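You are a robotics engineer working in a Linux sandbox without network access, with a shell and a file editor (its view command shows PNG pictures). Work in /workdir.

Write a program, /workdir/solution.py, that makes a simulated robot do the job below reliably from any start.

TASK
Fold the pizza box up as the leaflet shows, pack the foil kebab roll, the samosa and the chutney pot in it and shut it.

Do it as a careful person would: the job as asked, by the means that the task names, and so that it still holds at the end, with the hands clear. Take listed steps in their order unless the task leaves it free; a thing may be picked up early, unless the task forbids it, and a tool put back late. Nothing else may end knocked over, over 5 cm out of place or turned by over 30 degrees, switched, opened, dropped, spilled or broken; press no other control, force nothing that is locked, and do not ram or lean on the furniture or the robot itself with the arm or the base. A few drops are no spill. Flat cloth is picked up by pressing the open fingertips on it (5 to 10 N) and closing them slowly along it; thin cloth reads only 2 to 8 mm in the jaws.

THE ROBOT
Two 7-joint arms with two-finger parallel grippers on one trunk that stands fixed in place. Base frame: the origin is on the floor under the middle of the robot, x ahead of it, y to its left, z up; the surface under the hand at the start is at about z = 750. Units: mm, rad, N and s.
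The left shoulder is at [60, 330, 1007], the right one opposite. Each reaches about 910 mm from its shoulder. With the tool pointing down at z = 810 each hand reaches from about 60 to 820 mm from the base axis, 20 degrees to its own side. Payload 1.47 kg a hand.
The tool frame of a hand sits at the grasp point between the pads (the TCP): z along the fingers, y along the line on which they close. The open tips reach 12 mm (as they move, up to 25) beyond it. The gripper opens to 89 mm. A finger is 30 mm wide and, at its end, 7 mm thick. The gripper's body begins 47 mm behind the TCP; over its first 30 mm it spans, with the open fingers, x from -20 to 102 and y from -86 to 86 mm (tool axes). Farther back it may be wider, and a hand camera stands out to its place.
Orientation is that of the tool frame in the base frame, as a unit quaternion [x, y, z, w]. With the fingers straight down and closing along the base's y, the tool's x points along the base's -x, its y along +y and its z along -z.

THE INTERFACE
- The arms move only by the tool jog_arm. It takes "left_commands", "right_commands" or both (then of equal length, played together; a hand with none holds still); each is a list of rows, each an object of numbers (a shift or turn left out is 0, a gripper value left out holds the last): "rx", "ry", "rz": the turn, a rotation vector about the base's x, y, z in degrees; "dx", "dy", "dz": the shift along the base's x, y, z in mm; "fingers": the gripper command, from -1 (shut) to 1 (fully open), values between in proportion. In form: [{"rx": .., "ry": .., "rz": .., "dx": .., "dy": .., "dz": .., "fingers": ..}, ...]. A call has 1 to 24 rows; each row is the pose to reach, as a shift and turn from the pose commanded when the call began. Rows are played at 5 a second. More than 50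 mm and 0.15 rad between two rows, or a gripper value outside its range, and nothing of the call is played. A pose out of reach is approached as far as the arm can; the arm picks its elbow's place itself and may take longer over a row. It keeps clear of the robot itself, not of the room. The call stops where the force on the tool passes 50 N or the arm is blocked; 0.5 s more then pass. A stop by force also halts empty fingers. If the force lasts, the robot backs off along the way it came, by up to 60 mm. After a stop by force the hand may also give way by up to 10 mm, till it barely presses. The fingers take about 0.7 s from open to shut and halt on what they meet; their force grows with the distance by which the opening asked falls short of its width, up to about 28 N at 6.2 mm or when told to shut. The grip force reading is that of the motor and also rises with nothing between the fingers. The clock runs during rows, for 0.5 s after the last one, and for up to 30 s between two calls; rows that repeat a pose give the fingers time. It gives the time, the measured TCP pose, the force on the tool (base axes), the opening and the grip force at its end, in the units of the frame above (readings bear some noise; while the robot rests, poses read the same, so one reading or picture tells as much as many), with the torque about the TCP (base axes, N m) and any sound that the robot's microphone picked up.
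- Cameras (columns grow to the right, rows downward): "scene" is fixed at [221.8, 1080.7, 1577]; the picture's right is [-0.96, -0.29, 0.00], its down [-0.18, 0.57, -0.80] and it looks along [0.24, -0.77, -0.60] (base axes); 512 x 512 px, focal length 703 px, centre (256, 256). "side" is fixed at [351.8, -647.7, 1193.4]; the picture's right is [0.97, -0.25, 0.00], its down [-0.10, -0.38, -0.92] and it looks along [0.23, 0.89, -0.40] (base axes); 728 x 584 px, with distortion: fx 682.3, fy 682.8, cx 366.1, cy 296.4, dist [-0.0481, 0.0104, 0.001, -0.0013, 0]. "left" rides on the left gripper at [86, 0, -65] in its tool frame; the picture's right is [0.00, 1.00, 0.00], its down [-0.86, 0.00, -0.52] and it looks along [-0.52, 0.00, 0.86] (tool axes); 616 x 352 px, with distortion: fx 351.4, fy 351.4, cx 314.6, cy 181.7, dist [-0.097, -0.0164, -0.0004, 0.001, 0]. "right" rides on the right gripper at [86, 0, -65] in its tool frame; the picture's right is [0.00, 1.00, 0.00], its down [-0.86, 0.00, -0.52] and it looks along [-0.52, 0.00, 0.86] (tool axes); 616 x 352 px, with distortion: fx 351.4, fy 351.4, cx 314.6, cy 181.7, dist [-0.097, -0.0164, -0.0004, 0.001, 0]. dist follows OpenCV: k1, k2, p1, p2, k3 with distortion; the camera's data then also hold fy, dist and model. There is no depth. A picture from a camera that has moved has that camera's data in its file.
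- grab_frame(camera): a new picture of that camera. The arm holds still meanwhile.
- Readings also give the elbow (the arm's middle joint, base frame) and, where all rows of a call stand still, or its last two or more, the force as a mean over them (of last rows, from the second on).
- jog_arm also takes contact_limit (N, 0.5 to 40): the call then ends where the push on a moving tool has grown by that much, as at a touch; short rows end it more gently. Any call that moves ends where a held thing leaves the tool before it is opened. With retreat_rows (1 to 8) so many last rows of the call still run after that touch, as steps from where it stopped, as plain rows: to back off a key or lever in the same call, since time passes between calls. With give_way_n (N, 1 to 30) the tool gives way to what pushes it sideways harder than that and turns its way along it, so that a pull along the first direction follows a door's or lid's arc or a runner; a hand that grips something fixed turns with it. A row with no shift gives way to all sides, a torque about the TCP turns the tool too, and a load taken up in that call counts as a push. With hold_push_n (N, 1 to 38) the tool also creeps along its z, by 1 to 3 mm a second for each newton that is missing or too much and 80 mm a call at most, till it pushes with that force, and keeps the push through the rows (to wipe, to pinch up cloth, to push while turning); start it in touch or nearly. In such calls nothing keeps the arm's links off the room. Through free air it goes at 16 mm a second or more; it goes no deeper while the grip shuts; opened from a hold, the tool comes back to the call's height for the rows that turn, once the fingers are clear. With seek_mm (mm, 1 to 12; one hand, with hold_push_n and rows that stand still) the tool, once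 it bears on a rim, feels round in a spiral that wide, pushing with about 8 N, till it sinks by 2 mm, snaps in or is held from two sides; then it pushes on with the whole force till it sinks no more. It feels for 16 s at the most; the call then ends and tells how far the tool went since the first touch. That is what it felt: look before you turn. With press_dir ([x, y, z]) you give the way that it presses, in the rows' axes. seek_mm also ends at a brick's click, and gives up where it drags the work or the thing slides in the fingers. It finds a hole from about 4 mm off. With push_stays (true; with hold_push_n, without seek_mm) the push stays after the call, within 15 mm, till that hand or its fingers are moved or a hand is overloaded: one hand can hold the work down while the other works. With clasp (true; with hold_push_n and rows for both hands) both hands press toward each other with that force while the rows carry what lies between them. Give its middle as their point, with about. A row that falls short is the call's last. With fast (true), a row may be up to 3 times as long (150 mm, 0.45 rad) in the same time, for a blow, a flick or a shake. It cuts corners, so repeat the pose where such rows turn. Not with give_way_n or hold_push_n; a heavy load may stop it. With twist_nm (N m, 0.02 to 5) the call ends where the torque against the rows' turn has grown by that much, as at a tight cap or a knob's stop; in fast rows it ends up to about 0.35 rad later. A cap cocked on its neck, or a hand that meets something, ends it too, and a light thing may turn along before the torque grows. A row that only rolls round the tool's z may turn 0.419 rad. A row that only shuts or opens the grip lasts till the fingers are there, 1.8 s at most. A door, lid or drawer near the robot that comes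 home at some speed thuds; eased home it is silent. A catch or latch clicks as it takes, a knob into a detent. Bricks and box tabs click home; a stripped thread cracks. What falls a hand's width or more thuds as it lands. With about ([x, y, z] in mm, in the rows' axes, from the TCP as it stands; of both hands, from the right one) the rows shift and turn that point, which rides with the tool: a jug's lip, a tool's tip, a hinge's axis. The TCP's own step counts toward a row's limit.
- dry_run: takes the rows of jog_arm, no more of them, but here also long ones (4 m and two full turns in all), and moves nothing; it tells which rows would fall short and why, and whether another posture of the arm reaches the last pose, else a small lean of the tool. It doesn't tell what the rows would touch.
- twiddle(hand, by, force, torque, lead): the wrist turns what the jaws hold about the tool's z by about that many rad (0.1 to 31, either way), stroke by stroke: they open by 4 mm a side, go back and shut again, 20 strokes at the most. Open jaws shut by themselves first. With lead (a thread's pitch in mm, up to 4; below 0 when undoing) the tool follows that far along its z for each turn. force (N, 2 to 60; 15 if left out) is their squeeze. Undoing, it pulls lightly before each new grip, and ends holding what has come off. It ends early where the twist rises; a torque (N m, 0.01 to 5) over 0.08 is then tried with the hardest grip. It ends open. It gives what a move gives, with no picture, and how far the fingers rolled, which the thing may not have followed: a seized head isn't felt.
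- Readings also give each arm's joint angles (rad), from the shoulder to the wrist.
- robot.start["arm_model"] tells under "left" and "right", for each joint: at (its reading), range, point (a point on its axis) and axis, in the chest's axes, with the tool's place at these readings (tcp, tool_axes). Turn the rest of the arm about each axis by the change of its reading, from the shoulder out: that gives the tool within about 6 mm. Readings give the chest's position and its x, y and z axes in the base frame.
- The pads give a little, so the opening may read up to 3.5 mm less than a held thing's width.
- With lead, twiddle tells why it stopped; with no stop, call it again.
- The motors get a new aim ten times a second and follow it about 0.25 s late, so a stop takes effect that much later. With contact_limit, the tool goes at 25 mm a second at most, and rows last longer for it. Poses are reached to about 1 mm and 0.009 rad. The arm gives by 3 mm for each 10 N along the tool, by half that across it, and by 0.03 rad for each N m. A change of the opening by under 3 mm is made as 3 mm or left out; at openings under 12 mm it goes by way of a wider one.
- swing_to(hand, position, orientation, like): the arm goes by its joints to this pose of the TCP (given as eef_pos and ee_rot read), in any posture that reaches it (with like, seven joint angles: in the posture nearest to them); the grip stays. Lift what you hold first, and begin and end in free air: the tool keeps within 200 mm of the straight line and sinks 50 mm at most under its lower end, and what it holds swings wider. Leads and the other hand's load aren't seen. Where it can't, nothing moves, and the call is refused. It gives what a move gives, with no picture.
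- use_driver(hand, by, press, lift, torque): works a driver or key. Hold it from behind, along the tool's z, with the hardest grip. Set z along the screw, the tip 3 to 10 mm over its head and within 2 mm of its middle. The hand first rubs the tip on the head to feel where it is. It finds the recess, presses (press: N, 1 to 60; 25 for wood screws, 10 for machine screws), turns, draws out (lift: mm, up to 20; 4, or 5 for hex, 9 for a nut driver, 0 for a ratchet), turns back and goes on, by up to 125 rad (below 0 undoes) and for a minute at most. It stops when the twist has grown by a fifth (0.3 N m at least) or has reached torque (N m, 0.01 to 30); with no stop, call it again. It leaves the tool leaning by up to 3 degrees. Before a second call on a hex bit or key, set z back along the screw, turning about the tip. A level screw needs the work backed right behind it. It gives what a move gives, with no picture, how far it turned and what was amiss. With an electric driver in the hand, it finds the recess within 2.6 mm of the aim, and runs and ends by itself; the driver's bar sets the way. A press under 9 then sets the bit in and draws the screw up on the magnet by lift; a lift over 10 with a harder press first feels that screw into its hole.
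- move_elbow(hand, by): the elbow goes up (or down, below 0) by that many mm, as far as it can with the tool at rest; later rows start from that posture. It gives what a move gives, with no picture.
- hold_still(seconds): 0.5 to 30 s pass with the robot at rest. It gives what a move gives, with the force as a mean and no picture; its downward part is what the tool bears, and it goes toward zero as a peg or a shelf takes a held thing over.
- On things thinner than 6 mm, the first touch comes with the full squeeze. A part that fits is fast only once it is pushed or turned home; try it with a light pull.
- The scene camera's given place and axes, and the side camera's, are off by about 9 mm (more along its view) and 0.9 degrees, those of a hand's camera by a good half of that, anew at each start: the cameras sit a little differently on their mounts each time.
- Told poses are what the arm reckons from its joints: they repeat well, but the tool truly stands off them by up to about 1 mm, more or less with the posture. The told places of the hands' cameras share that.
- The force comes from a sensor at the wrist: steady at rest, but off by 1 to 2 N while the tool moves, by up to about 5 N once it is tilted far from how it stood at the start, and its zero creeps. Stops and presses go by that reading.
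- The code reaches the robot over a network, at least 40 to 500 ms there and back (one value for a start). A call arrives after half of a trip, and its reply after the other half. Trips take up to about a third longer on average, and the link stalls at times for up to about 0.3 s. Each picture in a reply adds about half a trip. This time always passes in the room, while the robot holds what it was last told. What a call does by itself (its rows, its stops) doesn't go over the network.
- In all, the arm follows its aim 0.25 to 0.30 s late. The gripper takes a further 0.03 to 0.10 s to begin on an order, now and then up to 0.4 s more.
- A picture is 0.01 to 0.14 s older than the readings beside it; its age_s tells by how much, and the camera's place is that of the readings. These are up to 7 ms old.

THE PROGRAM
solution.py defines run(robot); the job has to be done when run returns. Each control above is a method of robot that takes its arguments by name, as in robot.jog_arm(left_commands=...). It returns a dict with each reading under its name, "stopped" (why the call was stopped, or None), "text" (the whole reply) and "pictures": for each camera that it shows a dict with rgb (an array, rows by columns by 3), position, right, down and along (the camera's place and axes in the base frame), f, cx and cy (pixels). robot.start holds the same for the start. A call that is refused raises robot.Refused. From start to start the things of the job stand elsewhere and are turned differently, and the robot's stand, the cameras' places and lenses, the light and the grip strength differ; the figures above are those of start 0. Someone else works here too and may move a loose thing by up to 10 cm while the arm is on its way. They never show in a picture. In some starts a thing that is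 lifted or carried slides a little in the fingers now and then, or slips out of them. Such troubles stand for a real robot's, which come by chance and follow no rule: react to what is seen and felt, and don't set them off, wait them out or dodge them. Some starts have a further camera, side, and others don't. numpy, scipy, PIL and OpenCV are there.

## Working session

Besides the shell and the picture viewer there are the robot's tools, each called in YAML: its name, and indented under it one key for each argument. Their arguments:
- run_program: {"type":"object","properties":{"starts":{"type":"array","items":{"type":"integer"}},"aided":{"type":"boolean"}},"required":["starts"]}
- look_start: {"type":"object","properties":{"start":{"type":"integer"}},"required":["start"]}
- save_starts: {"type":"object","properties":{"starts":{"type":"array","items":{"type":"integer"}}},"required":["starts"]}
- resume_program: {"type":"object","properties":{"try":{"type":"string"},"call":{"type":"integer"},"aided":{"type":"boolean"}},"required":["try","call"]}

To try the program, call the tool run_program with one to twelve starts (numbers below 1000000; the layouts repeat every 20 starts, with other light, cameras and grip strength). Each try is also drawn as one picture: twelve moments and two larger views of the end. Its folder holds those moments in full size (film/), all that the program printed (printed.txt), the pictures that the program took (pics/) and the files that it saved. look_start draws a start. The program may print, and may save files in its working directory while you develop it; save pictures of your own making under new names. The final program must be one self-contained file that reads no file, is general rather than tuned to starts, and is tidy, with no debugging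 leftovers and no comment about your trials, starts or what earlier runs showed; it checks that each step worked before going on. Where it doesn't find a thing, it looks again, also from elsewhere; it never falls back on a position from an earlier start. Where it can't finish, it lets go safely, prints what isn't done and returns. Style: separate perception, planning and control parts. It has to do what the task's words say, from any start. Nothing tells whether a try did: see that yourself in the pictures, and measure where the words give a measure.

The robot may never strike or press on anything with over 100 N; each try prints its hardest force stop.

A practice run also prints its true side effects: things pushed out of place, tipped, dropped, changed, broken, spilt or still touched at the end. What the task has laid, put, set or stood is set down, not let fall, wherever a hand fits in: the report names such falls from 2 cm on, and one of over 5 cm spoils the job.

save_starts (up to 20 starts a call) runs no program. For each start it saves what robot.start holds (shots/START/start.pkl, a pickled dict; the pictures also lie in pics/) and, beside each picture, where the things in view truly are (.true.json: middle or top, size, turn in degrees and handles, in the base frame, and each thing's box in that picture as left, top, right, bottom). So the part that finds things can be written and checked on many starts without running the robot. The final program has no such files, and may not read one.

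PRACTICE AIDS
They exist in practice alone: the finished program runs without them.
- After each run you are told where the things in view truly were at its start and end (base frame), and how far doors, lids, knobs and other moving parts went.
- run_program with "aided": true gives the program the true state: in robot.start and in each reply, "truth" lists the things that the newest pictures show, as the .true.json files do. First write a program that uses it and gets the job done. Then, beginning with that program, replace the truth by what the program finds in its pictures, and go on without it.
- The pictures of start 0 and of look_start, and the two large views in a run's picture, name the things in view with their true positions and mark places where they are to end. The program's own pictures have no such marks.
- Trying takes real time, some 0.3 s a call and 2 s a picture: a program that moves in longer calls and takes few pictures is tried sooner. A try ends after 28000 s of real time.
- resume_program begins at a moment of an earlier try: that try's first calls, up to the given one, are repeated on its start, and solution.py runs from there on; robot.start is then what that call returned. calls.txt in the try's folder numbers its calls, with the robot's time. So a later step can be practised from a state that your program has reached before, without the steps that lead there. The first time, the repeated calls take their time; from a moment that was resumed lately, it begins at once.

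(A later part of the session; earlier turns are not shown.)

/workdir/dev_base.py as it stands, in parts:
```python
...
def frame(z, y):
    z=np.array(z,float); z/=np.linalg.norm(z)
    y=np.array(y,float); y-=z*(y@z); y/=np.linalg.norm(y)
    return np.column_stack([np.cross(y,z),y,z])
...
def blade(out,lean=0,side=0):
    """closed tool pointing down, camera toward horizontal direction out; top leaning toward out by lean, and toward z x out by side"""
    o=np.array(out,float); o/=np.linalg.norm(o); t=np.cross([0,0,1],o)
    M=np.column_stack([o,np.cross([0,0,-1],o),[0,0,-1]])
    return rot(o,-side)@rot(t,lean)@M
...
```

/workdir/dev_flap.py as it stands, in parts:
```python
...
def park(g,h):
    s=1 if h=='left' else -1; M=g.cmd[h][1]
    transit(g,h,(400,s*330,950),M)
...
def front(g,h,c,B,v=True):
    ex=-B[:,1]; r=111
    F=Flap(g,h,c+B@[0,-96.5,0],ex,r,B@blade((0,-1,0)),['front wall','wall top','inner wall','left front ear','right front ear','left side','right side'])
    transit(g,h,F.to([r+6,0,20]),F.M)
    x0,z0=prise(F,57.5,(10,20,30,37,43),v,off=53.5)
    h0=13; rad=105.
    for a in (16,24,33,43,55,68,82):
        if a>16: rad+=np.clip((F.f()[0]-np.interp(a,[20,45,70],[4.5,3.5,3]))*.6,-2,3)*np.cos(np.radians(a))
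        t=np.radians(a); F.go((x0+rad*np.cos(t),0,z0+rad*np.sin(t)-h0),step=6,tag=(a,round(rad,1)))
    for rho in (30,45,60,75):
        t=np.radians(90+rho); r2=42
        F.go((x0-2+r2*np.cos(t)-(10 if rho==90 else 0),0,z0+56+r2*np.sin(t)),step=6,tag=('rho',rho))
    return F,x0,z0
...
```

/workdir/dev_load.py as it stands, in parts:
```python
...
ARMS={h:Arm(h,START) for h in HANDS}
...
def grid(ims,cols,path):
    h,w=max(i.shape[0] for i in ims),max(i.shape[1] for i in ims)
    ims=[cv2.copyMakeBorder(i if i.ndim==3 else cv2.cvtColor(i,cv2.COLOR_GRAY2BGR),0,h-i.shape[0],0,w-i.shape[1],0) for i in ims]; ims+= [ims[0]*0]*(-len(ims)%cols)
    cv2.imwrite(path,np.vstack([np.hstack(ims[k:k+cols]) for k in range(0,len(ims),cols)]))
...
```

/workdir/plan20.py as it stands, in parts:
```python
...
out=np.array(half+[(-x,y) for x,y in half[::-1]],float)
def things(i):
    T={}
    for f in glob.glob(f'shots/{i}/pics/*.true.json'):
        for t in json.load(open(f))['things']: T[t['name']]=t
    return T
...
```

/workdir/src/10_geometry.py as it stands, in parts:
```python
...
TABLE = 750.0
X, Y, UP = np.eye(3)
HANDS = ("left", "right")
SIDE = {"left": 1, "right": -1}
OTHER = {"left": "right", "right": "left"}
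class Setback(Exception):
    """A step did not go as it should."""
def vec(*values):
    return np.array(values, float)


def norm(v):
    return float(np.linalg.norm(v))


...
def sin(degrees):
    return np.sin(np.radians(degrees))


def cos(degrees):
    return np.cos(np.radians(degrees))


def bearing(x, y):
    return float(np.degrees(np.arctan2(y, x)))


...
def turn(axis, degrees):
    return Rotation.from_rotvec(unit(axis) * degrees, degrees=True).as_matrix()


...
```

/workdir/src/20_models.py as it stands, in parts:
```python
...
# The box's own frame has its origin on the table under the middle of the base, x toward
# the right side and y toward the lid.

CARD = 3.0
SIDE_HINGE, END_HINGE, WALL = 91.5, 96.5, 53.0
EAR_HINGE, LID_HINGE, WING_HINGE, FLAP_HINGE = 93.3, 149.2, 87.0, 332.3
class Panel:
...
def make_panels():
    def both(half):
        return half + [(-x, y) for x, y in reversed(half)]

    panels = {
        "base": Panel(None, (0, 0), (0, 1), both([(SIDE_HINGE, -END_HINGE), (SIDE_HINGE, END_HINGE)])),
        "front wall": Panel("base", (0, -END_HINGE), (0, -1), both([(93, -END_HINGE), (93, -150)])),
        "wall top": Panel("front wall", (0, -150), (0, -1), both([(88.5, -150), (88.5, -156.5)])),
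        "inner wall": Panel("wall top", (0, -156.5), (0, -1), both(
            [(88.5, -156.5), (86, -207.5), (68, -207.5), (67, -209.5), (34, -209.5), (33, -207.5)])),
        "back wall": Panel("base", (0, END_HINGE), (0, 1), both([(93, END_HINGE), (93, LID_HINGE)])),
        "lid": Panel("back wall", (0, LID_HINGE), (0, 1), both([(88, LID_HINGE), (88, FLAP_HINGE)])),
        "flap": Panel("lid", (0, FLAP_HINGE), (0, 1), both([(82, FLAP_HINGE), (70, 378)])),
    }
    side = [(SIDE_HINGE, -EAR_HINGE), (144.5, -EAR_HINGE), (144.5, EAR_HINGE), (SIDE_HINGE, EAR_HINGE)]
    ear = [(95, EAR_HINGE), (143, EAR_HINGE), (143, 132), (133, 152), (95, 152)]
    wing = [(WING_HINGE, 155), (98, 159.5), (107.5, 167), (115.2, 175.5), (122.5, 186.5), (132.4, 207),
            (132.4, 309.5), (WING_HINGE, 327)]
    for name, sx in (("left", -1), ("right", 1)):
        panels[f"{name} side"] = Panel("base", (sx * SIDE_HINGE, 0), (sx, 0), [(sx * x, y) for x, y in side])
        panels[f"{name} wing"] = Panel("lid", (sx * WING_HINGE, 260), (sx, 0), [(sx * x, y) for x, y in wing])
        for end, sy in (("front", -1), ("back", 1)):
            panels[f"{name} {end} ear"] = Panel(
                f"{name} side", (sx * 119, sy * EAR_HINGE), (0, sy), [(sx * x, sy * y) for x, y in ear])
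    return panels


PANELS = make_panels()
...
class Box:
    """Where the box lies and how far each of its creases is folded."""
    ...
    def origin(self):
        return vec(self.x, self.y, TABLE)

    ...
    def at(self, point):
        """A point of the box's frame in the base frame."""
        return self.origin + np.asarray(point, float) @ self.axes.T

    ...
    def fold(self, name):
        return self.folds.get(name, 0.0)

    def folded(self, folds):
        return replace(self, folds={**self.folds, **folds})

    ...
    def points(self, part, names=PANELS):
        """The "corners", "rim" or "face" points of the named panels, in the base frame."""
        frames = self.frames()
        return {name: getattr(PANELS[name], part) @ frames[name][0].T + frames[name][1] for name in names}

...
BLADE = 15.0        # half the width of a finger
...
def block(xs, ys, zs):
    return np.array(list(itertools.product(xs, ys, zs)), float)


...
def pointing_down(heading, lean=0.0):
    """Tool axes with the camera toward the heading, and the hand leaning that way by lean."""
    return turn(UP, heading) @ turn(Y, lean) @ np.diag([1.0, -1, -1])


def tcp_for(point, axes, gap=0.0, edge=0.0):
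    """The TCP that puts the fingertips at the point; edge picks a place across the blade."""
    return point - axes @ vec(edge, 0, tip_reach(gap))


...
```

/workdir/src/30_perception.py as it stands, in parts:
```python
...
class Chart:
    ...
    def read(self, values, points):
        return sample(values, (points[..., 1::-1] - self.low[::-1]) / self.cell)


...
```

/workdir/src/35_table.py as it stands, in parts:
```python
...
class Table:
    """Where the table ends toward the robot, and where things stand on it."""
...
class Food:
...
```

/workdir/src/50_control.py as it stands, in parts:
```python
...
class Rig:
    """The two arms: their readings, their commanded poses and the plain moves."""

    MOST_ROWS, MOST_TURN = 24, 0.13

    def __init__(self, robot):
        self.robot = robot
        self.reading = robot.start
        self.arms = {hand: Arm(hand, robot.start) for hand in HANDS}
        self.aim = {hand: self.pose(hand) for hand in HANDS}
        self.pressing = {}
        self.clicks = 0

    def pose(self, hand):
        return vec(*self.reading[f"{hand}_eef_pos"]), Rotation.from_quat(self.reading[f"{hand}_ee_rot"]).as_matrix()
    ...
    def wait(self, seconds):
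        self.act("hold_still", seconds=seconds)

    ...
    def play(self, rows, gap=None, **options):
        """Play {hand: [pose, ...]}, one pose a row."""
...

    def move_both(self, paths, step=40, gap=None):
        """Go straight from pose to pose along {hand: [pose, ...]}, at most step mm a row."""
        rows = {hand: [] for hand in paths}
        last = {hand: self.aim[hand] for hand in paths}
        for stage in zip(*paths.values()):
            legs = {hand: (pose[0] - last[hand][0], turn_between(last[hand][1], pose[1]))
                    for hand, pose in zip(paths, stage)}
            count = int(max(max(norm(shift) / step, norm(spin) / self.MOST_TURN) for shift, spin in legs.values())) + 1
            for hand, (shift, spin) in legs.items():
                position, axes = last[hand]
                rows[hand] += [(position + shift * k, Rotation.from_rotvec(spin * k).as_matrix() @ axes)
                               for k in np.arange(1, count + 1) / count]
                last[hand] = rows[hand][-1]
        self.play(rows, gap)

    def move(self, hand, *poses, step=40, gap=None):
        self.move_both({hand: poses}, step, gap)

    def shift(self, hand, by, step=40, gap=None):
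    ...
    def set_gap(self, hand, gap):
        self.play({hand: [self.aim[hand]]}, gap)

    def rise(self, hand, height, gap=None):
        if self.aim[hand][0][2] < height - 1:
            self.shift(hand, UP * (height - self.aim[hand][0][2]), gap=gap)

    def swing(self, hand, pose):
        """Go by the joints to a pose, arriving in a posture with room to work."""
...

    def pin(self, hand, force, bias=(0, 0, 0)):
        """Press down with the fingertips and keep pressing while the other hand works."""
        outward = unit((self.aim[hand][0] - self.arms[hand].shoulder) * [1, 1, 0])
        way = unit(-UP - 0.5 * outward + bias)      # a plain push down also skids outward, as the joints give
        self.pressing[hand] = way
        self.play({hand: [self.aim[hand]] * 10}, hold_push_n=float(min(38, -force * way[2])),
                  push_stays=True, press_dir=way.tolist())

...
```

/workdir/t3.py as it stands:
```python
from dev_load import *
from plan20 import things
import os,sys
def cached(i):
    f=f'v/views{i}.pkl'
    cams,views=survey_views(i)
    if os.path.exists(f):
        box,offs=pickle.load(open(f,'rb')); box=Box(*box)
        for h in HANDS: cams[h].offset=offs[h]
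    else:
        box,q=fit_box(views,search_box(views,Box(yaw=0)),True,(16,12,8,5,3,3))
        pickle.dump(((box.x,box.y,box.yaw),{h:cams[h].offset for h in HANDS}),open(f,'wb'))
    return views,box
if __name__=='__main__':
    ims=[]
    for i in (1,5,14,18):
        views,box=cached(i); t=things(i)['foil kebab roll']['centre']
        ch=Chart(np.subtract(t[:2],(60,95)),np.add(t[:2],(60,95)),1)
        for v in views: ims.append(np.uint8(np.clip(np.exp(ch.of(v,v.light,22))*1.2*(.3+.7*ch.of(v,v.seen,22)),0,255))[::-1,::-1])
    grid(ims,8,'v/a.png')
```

View /workdir/v/a.png

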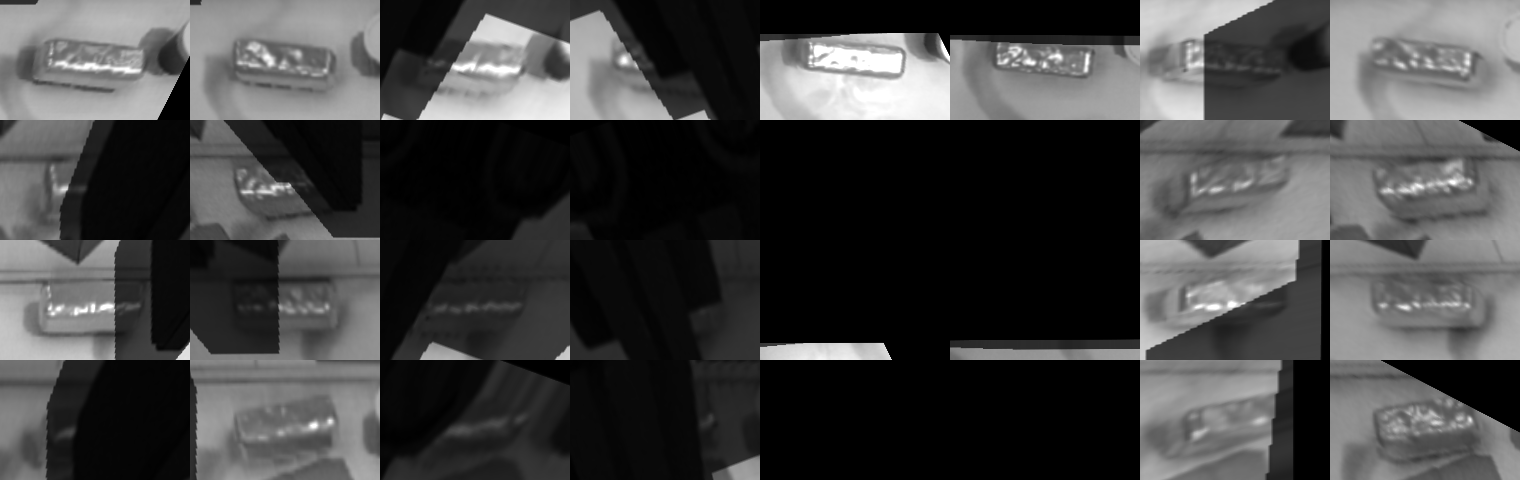

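```bash
cd /workdir && cat > src/40_planning.py <<'E'


# ======================================================================================
# Planning
# ======================================================================================

HOVER = 170.0       # the fingertips' height for looks at the box


@dataclass
class Spot:
    """A place for a hand's fingertips in the box's frame; edge picks a side of the blade."""
    hand: str
    tip: tuple
    heading: float
    lean: float = 0.0
    edge: float = 0.0

    def pose(self, box, gap=0.0):
        axes = pointing_down(box.yaw + self.heading, self.lean)
        return tcp_for(box.at(self.tip), axes, gap, self.edge), axes

    def at_height(self, height):
        return replace(self, tip=(*self.tip[:2], height))


def pin_spot(hand, x, y, lean=25):
    """Where a hand pins the card down, leaning to its own side to leave the other hand room."""
    return Spot(hand, (x, y, CARD), 90 * SIDE[hand], lean, BLADE)


@dataclass
class Fold:
    """A flap that one hand folds, at a place along its crease, while the other pins the card.

    Card springs back, so it is folded to `over` in order to stay at about `rest`.
    """
    name: str
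    along: float
    pin: Spot
    over: float
    rest: float

    @property
    def panel(self):
        return PANELS[self.name]

    @property
    def crease(self):
        outward = np.abs(self.panel.outward)
        return self.panel.crease * outward + (X + Y - outward) * self.along

    def spot(self, outward, height=0.0):
        tip = self.crease + outward * self.panel.outward + height * UP
        return Spot(OTHER[self.pin.hand], tip, bearing(*self.panel.outward[:2]), edge=-BLADE)

    def spots(self):
        return [self.pin, self.spot(self.panel.length + 6), self.spot(-self.panel.length, 60)]


SIDES = (Fold("left side", -5, pin_spot("left", 20, 5), 159, 93),
         Fold("right side", 5, pin_spot("right", -20, -5), 159, 93))
# The wings are left leaning outward: pressing on the side walls, they are what keeps the lid shut.
LID_FLAPS = (Fold("right wing", 260, pin_spot("right", -15, 245), 98, 49),
             Fold("flap", 0, pin_spot("right", 0, 225), 168, 100),
             Fold("left wing", 260, pin_spot("right", 15, 245), 98, 49))
END_PINS = {"back": pin_spot("right", 0, -30, 20), "front": pin_spot("left", 0, 20, 18)}
FRONT = Fold("front wall", 0, END_PINS["front"], 90, 90)
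FRONT_LENGTH = 111.0
LID_PIN = pin_spot("right", -20, 10, 8)
LID_LENGTH = FLAP_HINGE - LID_HINGE
SHUTTING = ((38, 0), (50, 0), (62, 0), (72, 3), (80, 8), (85, 14), (88, 22), (89, 32), (89, 42),
            (89, 52), (89, 62), (89, 72), (89, 79))      # the back wall's and the lid's folds


def ear_spot(side, end, angle, clear=0.0):
    """Where a finger stands against the outer face of an ear that is turned by this angle."""
    along, outward = vec(-sin(angle), cos(angle)), vec(cos(angle), sin(angle))
    x, y = vec(94, EAR_HINGE) + 34 * along + (np.abs(outward) @ (14, BLADE) + CARD / 2 + clear) * outward
    sx, sy = -SIDE[side], 1 if end == "back" else -1
    return Spot(OTHER[END_PINS[end].hand], (sx * x, sy * y, 22), 90 * sy)


def wall_spot(height=20.0):
    """Where the left hand grips the left wall to slide the box about."""
    return Spot("left", (-SIDE_HINGE, 0, height), -90)


def lid_point(back, lid, along, under):
    """A point along the lid and off its inner face, in the box's frame."""
    hinge = vec(0, END_HINGE + (LID_HINGE - END_HINGE) * cos(back), CARD / 2 + (LID_HINGE - END_HINGE) * sin(back))
    return hinge + turn(X, back + lid) @ vec(0, along, under)


def wing_spot(back, out=0.0, off=0.0):
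    """Where the left hand holds the right wing as the back wall stands at this angle."""
    lean = back - 38
    tip = lid_point(back, 0, 95, 20.5) + out * X - off * pointing_down(-90, lean)[:, 2]
    return Spot("left", tip + 86 * X, -90, lean)


def clasp_spot(hand, back, lid, half_width, lift=0.0):
    """Where a finger bears on its wing from outside: the left hand's on the far one."""
    tip = lid_point(back, lid, 140, 15) + vec(SIDE[hand] * half_width, 0, lift)
    return Spot(hand, tip, 0 if hand == "left" else 180, 12, -BLADE)


def stage_spots(stage):
    """The hands' outermost places in one stage of the work."""
    if stage == "tray":
        ears = [ear_spot(side, end, angle, 8) for side in HANDS for end in END_PINS for angle in (-60, 0, 60)]
        return [*SIDES[1].spots(), *END_PINS.values(), *ears, FRONT.spot(FRONT_LENGTH + 6)]
    if stage == "lid":
        return [*(spot for fold in LID_FLAPS for spot in fold.spots()), LID_PIN, wing_spot(0), wing_spot(76)]
    return [clasp_spot(hand, *folds) for hand in HANDS for folds in ((26, 0, 128), (89, 20, 86), (89, 79, 105))]


def over(value, limit, scale):
    return np.maximum(0, (value - limit) / scale) ** 2


class Planner:
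    """Chooses where on the table the box is worked on, and how the foods are gripped."""

    def __init__(self, arms, table):
        self.arms, self.table = arms, table

    def free(self, points):
        return self.table.chart.read(self.table.to_things, points)

    def stretch(self, hand, position, axes):
        """The cost of a tool pose at the edge of the arm's reach or close to an arm's foot."""
        away = position - 247 * axes[:, 2] - self.arms[hand].shoulder
        axial = away @ axes[:, 2]
        wrist = np.hypot(axial, np.sqrt((away ** 2).sum(-1) - axial ** 2) - 76)
        cost = over(wrist, 580, 40) + over(wrist, 625, 4)
        for part, arm in itertools.product((vec(110, 0, -76), vec(0, 0, -150)), self.arms.values()):
            cost += over(-np.linalg.norm((position + axes @ part - arm.shoulder)[..., :2], axis=-1), -150, 20)
        return cost

    def card_cost(self, box, shifts):
        """The cost of the box, moved by each of the shifts, touching things or leaving the table."""
        rim = np.vstack(list(box.points("rim").values()))[::3]
        rim = rim[rim[:, 2] < TABLE + 60]
        nearest = box.at(PANELS["base"].corners)[:, 0].min() + shifts[:, 0]
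        return over(-self.free(rim + shifts[:, None]).min(1), -18, 7) + over(self.table.edge + 12, nearest, 5)

    def place_cost(self, box, spots, shifts):
        cost = self.card_cost(box, shifts) + (box.yaw / 30) ** 2
        reach, crowd, overhang = [], [], [0 * cost]
        for spot in spots:
            position, axes = spot.pose(box)
            reach.append(self.stretch(spot.hand, position + shifts, axes))
            if spot.tip[2] < 45:
                crowd.append(over(-self.free(position + 24 * axes[:, 2] + shifts), -38, 8))
                camera = position + axes @ vec(92, 0, -62) + shifts
                overhang.append(over(-self.table.chart.read(self.table.to_clutter, camera), -80, 80))
        return cost + np.max(reach, 0) + np.max(crowd + [0 * cost], 0) + np.sum(overhang, 0)

    def place(self, box, spots):
        """The box at the best place for a stage; where it is, if that is nearly as good."""
        shifts = block(self.table.edge + np.arange(100, 220, 8), np.arange(-260, 300, 8), [0])
        best, least = box, self.place_cost(box, spots, np.zeros((1, 3)))[0] - 0.6
        for yaw in range(-12, 25, 4):
            costs = self.place_cost(replace(box, x=0, y=0, yaw=yaw), spots, shifts)
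            if costs.min() < least:
                x, y, _ = shifts[costs.argmin()]
                best, least = replace(box, x=x, y=y, yaw=yaw), costs.min()
        return best

    def route(self, box, goal):
        """Places of the box on a way to the goal that keeps it clear of the things."""
        start, end = vec(box.x, box.y, box.yaw), vec(goal.x, goal.y, goal.yaw)

        def way(via):
            return [Box(*place, box.folds) for a, b in ((start, via), (via, end)) for place in np.linspace(a, b, 6)[1:]]

        def cost(via):
            near = sum(self.card_cost(place, np.zeros((1, 3)))[0] for place in way(via))
            return near + 0.02 * (norm((via - start) * [1, 1, 4]) + norm((end - via) * [1, 1, 4]))

        vias = [start + (end - start) * shares + aside
                for shares in block((0, 0.5, 1), (0, 0.5, 1), (0, 0.5, 1)) for aside in (0, 40 * Y)]
        return way(min(vias, key=cost))
E
cat > src/55_skills.py <<'E'


class Finger:
    """A shut hand at work on the box, in a frame with x along its heading and z up from the table."""

    def __init__(self, rig, box, origin):
        self.rig, self.hand = rig, origin.hand
        self.origin, self.tool = origin.pose(box)
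        self.frame = turn(UP, box.yaw + origin.heading)
        self.zero = np.zeros(3)

    @property
    def tip(self):
        return (self.rig.pose(self.hand)[0] - self.origin) @ self.frame

    @property
    def aim(self):
        return (self.rig.aim[self.hand][0] - self.origin) @ self.frame

    @property
    def force(self):
        return (self.rig.force(self.hand) - self.zero) @ self.frame

    def pose_at(self, point):
        return self.origin + self.frame @ point, self.tool

    def go(self, *points, step=40):
        self.rig.move(self.hand, *map(self.pose_at, points), step=step)

    def lower(self, point):
        """Come down on a point from above, and take the force there for zero."""
        self.rig.lower(self.hand, self.pose_at(point))
        self.zero = self.rig.force(self.hand)

    def loading(self, force, angle):
        """The shift that brings the push on the end of a flap at this angle to the given force."""
        along = vec(cos(angle), 0, sin(angle))
        return -along * (force - self.force @ along) / 2.2 + Y * self.force[1] / 3

    def prise(self, end, radius, angles, push=20):
        """Lift a flat flap by friction on its end, so that it stays up a little, and get under it.

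        Gives where the flap's end and the table were felt, less where they were expected.
        """
        self.go((end + 6, 0, -1), step=2)
        for _ in range(3):
            if self.force[2] > 2 or self.tip[2] < -1:
                break
            self.go(self.aim - 1.5 * UP)
        floor = self.tip[2]
        self.go((end - 3, 0, self.aim[2]), step=4)
        for _ in range(4):
            if self.force[0] > push - 5:
                break
            shift = self.loading(push - 1, 0)
            self.go(self.aim + shift + UP * (0.3 * shift[0] + (self.force[2] - 2) / 3), step=3)
        felt = self.tip[0]
        if abs(felt - end) > 7:
            raise Setback("the flap's end was not where it was seen")

        def arc_to(angle, force):
            now = np.degrees(np.arcsin(np.clip((self.tip[2] - floor) / radius, 0, 1)))
            unweight = UP * max(0, self.force[2]) / 3 * (now < 2)
            arc = radius * vec(cos(angle) - cos(now), 0, sin(angle) - sin(now))
            return self.aim + arc + self.loading(force, now) + unweight

        for angle in angles:
            self.go(arc_to(angle, push), step=3.5)
            if self.force[0] < 4:
                raise Setback("the finger slipped off the flap's end")
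        self.go(arc_to(17, 4), step=5)
        self.go((felt + 5, 0, self.tip[2]), (felt + 5, 0, floor + 1.5), (felt - 4, 0, floor + 1.5), step=6)
        return vec(felt - end, 0, floor)

    def push_over(self, crease, length, over):
        """From under a flap's end, fold it to an angle, dwell there and ease it back."""
        self.go(*(crease + vec(length * cos(a) + 1.5 * sin(a) - 4, 0, length * (sin(a) - sin(14)) + 1.5)
                  for a in (30, 45, 60)), step=5)
        if self.force[0] < 1.5:
            raise Setback("the flap did not come up with the finger")
        hinge, radius = crease + UP * CARD / 2, length - 7

        def behind(angle):
            return hinge + turn(-Y, angle) @ vec(radius, 0, -CARD / 2)

        if over < 110:
            self.go(behind(over) - 3 * UP, step=9)
            self.go(behind(75) - 3 * UP, behind(45), behind(45) + 10 * X, step=7)
            return
        self.go(behind(90) - 3 * UP, *map(behind, (105, 120, 135)), step=9)
        for _ in range(14):
            arm = self.tip - hinge
            angle = bearing(arm[0], arm[2]) + 1.4
            if norm(self.force) > 24 or angle > over - 1:
                break
            along, _, onward = turn(-Y, angle).T
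            outward = np.clip(self.force @ along / 3 + (radius - np.hypot(arm[0], arm[2])) / 2, -2, 2)
            ahead = np.clip(1.1 * (over - angle), 2, 5.5)
            self.go(self.aim + onward * ahead + along * outward + Y * self.force[1] / 3, step=3)
        self.rig.wait(2.5)
        self.go(*map(behind, (135, 120, 105)), step=8)
        self.go(behind(90), behind(75), step=2.5)
        self.go(crease + vec(18, 0, length + 15))

    def stand_front_up(self, crease):
        """From under the inner wall's end, raise the front wall and tip the inner wall over it."""
        radius = FRONT_LENGTH - 6
        for angle in (16, 24, 33, 43, 55, 68, 82):
            if angle > 16:
                wanted = np.interp(angle, (20, 45, 70), (4.5, 3.5, 3))
                radius += np.clip(0.6 * (self.force[0] - wanted), -2, 3) * cos(angle)
            self.go(crease + vec(radius * cos(angle), 0, radius * sin(angle) - 13), step=6)
        self.go(*(crease + vec(-2 - 42 * sin(a), 0, 56 + 42 * cos(a)) for a in (30, 45, 60, 75)), step=6)
        if self.force[2] < 1.5:
            raise Setback("the front wall did not come up with the finger")


class WallRoller:
    """The right hand rolling the inner wall over the ears and working its tabs into their slots."""

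    HAND = "right"
    OUTER = ((90, -104), (105, -102), (120, -99), (135, -98.5), (150, -98), (165, -98), (175, -98))

    def __init__(self, rig, box, zero):
        self.rig, self.box, self.zero = rig, box, zero

    def jaws(self, outer, inner, height, step=5):
        """Put the fingers' faces at two values of the box's y."""
        gap = max(inner - outer, 0)
        pose = Spot(self.HAND, (0, (outer + inner) / 2, height), 0).pose(self.box, gap)
        self.rig.move(self.HAND, pose, step=step, gap=gap)

    def relax(self, down):
        """Give way to the forces on the shut jaws, but for a push down."""
        position, axes = self.rig.aim[self.HAND]
        give = (self.rig.force(self.HAND) - self.zero - down * UP) / (4, 4, 3)
        self.rig.play({self.HAND: [(position + give, axes)]}, 0)

    def rock(self, angles, finger, down):
        """Tilt the shut jaws, angle by angle, about the tip of the outer (-1) or inner (1) finger."""
        for angle in angles:
            position, axes = self.rig.aim[self.HAND]
            pivot = position + 25 * axes[:, 2] + finger * self.box.axes[:, 1] * self.rig.gap(self.HAND) / 2
            tilt = turn(self.box.axes[:, 0], angle)
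            self.rig.play({self.HAND: [(pivot + tilt @ (position - pivot), tilt @ axes)]}, 0)
            self.relax(down)

    def roll(self):
        """With one finger on the inner wall, open the other behind the front wall and close on both."""
        self.jaws(-56.5, -56.5, 68, 40)
        self.jaws(-80, -56.5, 68, 40)
        self.jaws(-104, -54, 66, 40)
        for angle, outer in self.OUTER:
            inner = -90 + 38 * sin(angle) - 1.5 * cos(angle)
            self.jaws(outer, inner, 56 + 38 * cos(angle) + 1.5 * sin(angle) - (6.4 if angle > 110 else 0))
        self.rig.set_gap(self.HAND, 0)
        if not 5 < self.rig.gap(self.HAND) < 27:
            raise Setback("the inner wall did not roll over")

    def latch(self):
        """Rock the tabs over the base and back until both have clicked home."""
        clicks = self.rig.clicks
        for _ in range(3):
            self.relax(2)
        for _ in range(3):
            self.rock((4, 4, 4, -4, -4, -4), -1, 2)
            self.rig.wait(2)
            self.rock((-4, -4, -4, 4, 4, 4), 1, 6)
            if self.rig.clicks >= clicks + 2:
                break

    def press_home(self):
        """Let go and press the wall's top down with a finger; gives the height at which it ends."""
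        self.rig.set_gap(self.HAND, 25)
        self.rig.shift(self.HAND, 50 * UP)
        self.rig.set_gap(self.HAND, 0)
        finger = Finger(self.rig, self.box, Spot(self.HAND, (0, -90, 0), 0))
        finger.lower((0, 0, 62))
        for _ in range(8):
            finger.go(finger.aim - 3.5 * UP)
            if finger.force[2] > 29:
                break
        height = finger.tip[2]
        finger.go((0, 0, 70), step=10)
        return height
E
python3 - <<'E'
import re
p='/workdir/src/50_control.py'; s=open(p).read()
s=s.replace('''    def move_both(self, paths, step=40, gap=None):''','''    def move_both(self, paths, step=40, gap=None, **options):''')
s=s.replace('''        self.play(rows, gap)

    def move(self, hand, *poses, step=40, gap=None):
        self.move_both({hand: poses}, step, gap)
''','''        self.play(rows, gap, **options)

    def move(self, hand, *poses, step=40, gap=None, **options):
        self.move_both({hand: poses}, step, gap, **options)

    def lower(self, hand, pose, way=UP):
        """Come in on a pose from the given way, and stop at any touch over the last stretch."""
        position, axes = pose
        height = (self.aim[hand][0] - position) @ way / (way @ way)
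        self.move(hand, (position + way * height, axes), (position + way * min(height, 90), axes))
        self.move(hand, pose, step=15, contact_limit=7)
''')
s=s.replace('''    def pin(self, hand, force, bias=(0, 0, 0)):''','''    def park(self, hand):
        if norm(self.aim[hand][0] - self.PARKING[hand]) > 20:
            self.rise(hand, self.CLEAR)
            self.swing(hand, (self.PARKING[hand], pointing_down(90 * SIDE[hand])))

    def bring(self, poses):
        """Bring the given hands to their poses in free air, and park a hand that has none."""
        for hand in HANDS:
            self.rise(hand, self.CLEAR)
        for hand in HANDS:
            if hand not in poses or len(poses) > 1:
                self.park(hand)
        for hand, pose in poses.items():
            self.swing(hand, pose)

    def pin(self, hand, force, bias=(0, 0, 0)):''')
s=s.replace('''    MOST_ROWS, MOST_TURN = 24, 0.13
''','''    MOST_ROWS, MOST_TURN = 24, 0.13
    CLEAR = TABLE + 190
    PARKING = {"left": vec(330, 330, 1080), "right": vec(330, -270, 1080)}
''')
open(p,'w').write(s)
E
cat > t4.py <<'E'
from t3 import *
import time
SH={1:(-100,-50),2:(0,-100),5:(50,-50),7:(0,-150),9:(50,-150),18:(50,-150),11:(-100,0),14:(-50,-200)}
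ims=[]
for i in SH:
    views,box=cached(i); T=things(i)
    foods=[Food(k,vec(*T[k.name]['centre'][:2],TABLE),T[k.name]['yaw']+(90 if k.name=='samosa' else 0)) for k in KINDS]
    tb=Table(views,box,foods); P=Planner(ARMS,tb); out=[]; t0=time.time()
    im=np.dstack([np.uint8(np.where(tb.to_clutter==0,60,np.where(tb.to_things==0,160,255)))]*3)
    box=box.folded({'left side':93,'left front ear':-30,'left back ear':-30})
    for st,f,col in (('tray',{},(255,0,0)),('lid',{'right side':90,'front wall':90,'wall top':90,'inner wall':88,**{k:88 for k in PANELS if 'ear' in k}},(0,160,0)),('shut',{'left wing':49,'right wing':49,'flap':100,'back wall':26},(0,0,255))):
        box=box.folded(f); g=P.place(box,stage_spots(st)); r=P.route(box,g)
        out.append(f"{st} room({g.x-SH[i][0]:.0f},{g.y-SH[i][1]:.0f},{g.yaw:.0f}) c={P.place_cost(g,stage_spots(st),np.zeros((1,3)))[0]:.1f}"+(' stay' if g is box else f" via({r[4].x-box.x:.0f},{r[4].y-box.y:.0f},{r[4].yaw-box.yaw:.0f})"))
        box=g
        for n,c in box.points('corners').items(): cv2.polylines(im,[np.int32((c[:,1::-1]-tb.chart.low[::-1])/2.5)],True,col)
    print(i,*out,round(time.time()-t0,1),sep=' | '); ims.append(im[::-1,::-1][20:,:].copy())
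grid(ims,3,'v/a.png')
E
python3 t4.py
```

```text
1 | tray room(460,238,0) c=0.2 via(-8,70,-5) | lid room(516,6,4) c=0.2 via(28,-192,4) | shut room(516,6,4) c=0.3 stay | 1.4
2 | tray room(466,248,-4) c=0.1 via(-30,169,-5) | lid room(474,120,12) c=0.2 via(0,0,0) | shut room(474,120,12) c=0.5 stay | 1.4
5 | tray room(469,214,-12) c=2.7 via(-63,10,-44) | lid room(461,78,8) c=0.3 via(0,0,0) | shut room(461,134,8) c=0.9 via(0,0,0) | 1.4
7 | tray room(458,274,0) c=0.0 via(-94,189,-18) | lid room(458,130,0) c=0.1 via(0,0,0) | shut room(474,194,0) c=0.5 via(0,0,0) | 1.4
9 | tray room(466,250,-8) c=0.6 via(-19,30,-20) | lid room(458,154,0) c=0.4 via(-4,-48,4) | shut room(482,274,20) c=1.0 via(0,0,0) | 1.4
18 | tray room(466,250,-8) c=0.4 via(-66,184,-31) | lid room(458,154,0) c=0.4 via(-4,-48,4) | shut room(482,274,20) c=1.0 via(0,0,0) | 1.4
11 | tray room(466,260,-4) c=0.1 via(0,0,0) | lid room(562,52,0) c=0.5 via(0,0,0) | shut room(538,4,16) c=0.3 via(0,0,0) | 1.4
14 | tray room(460,292,0) c=0.1 via(-28,226,-19) | lid room(484,156,0) c=0.2 via(0,0,0) | shut room(468,172,8) c=0.1 via(0,0,0) | 1.3
```

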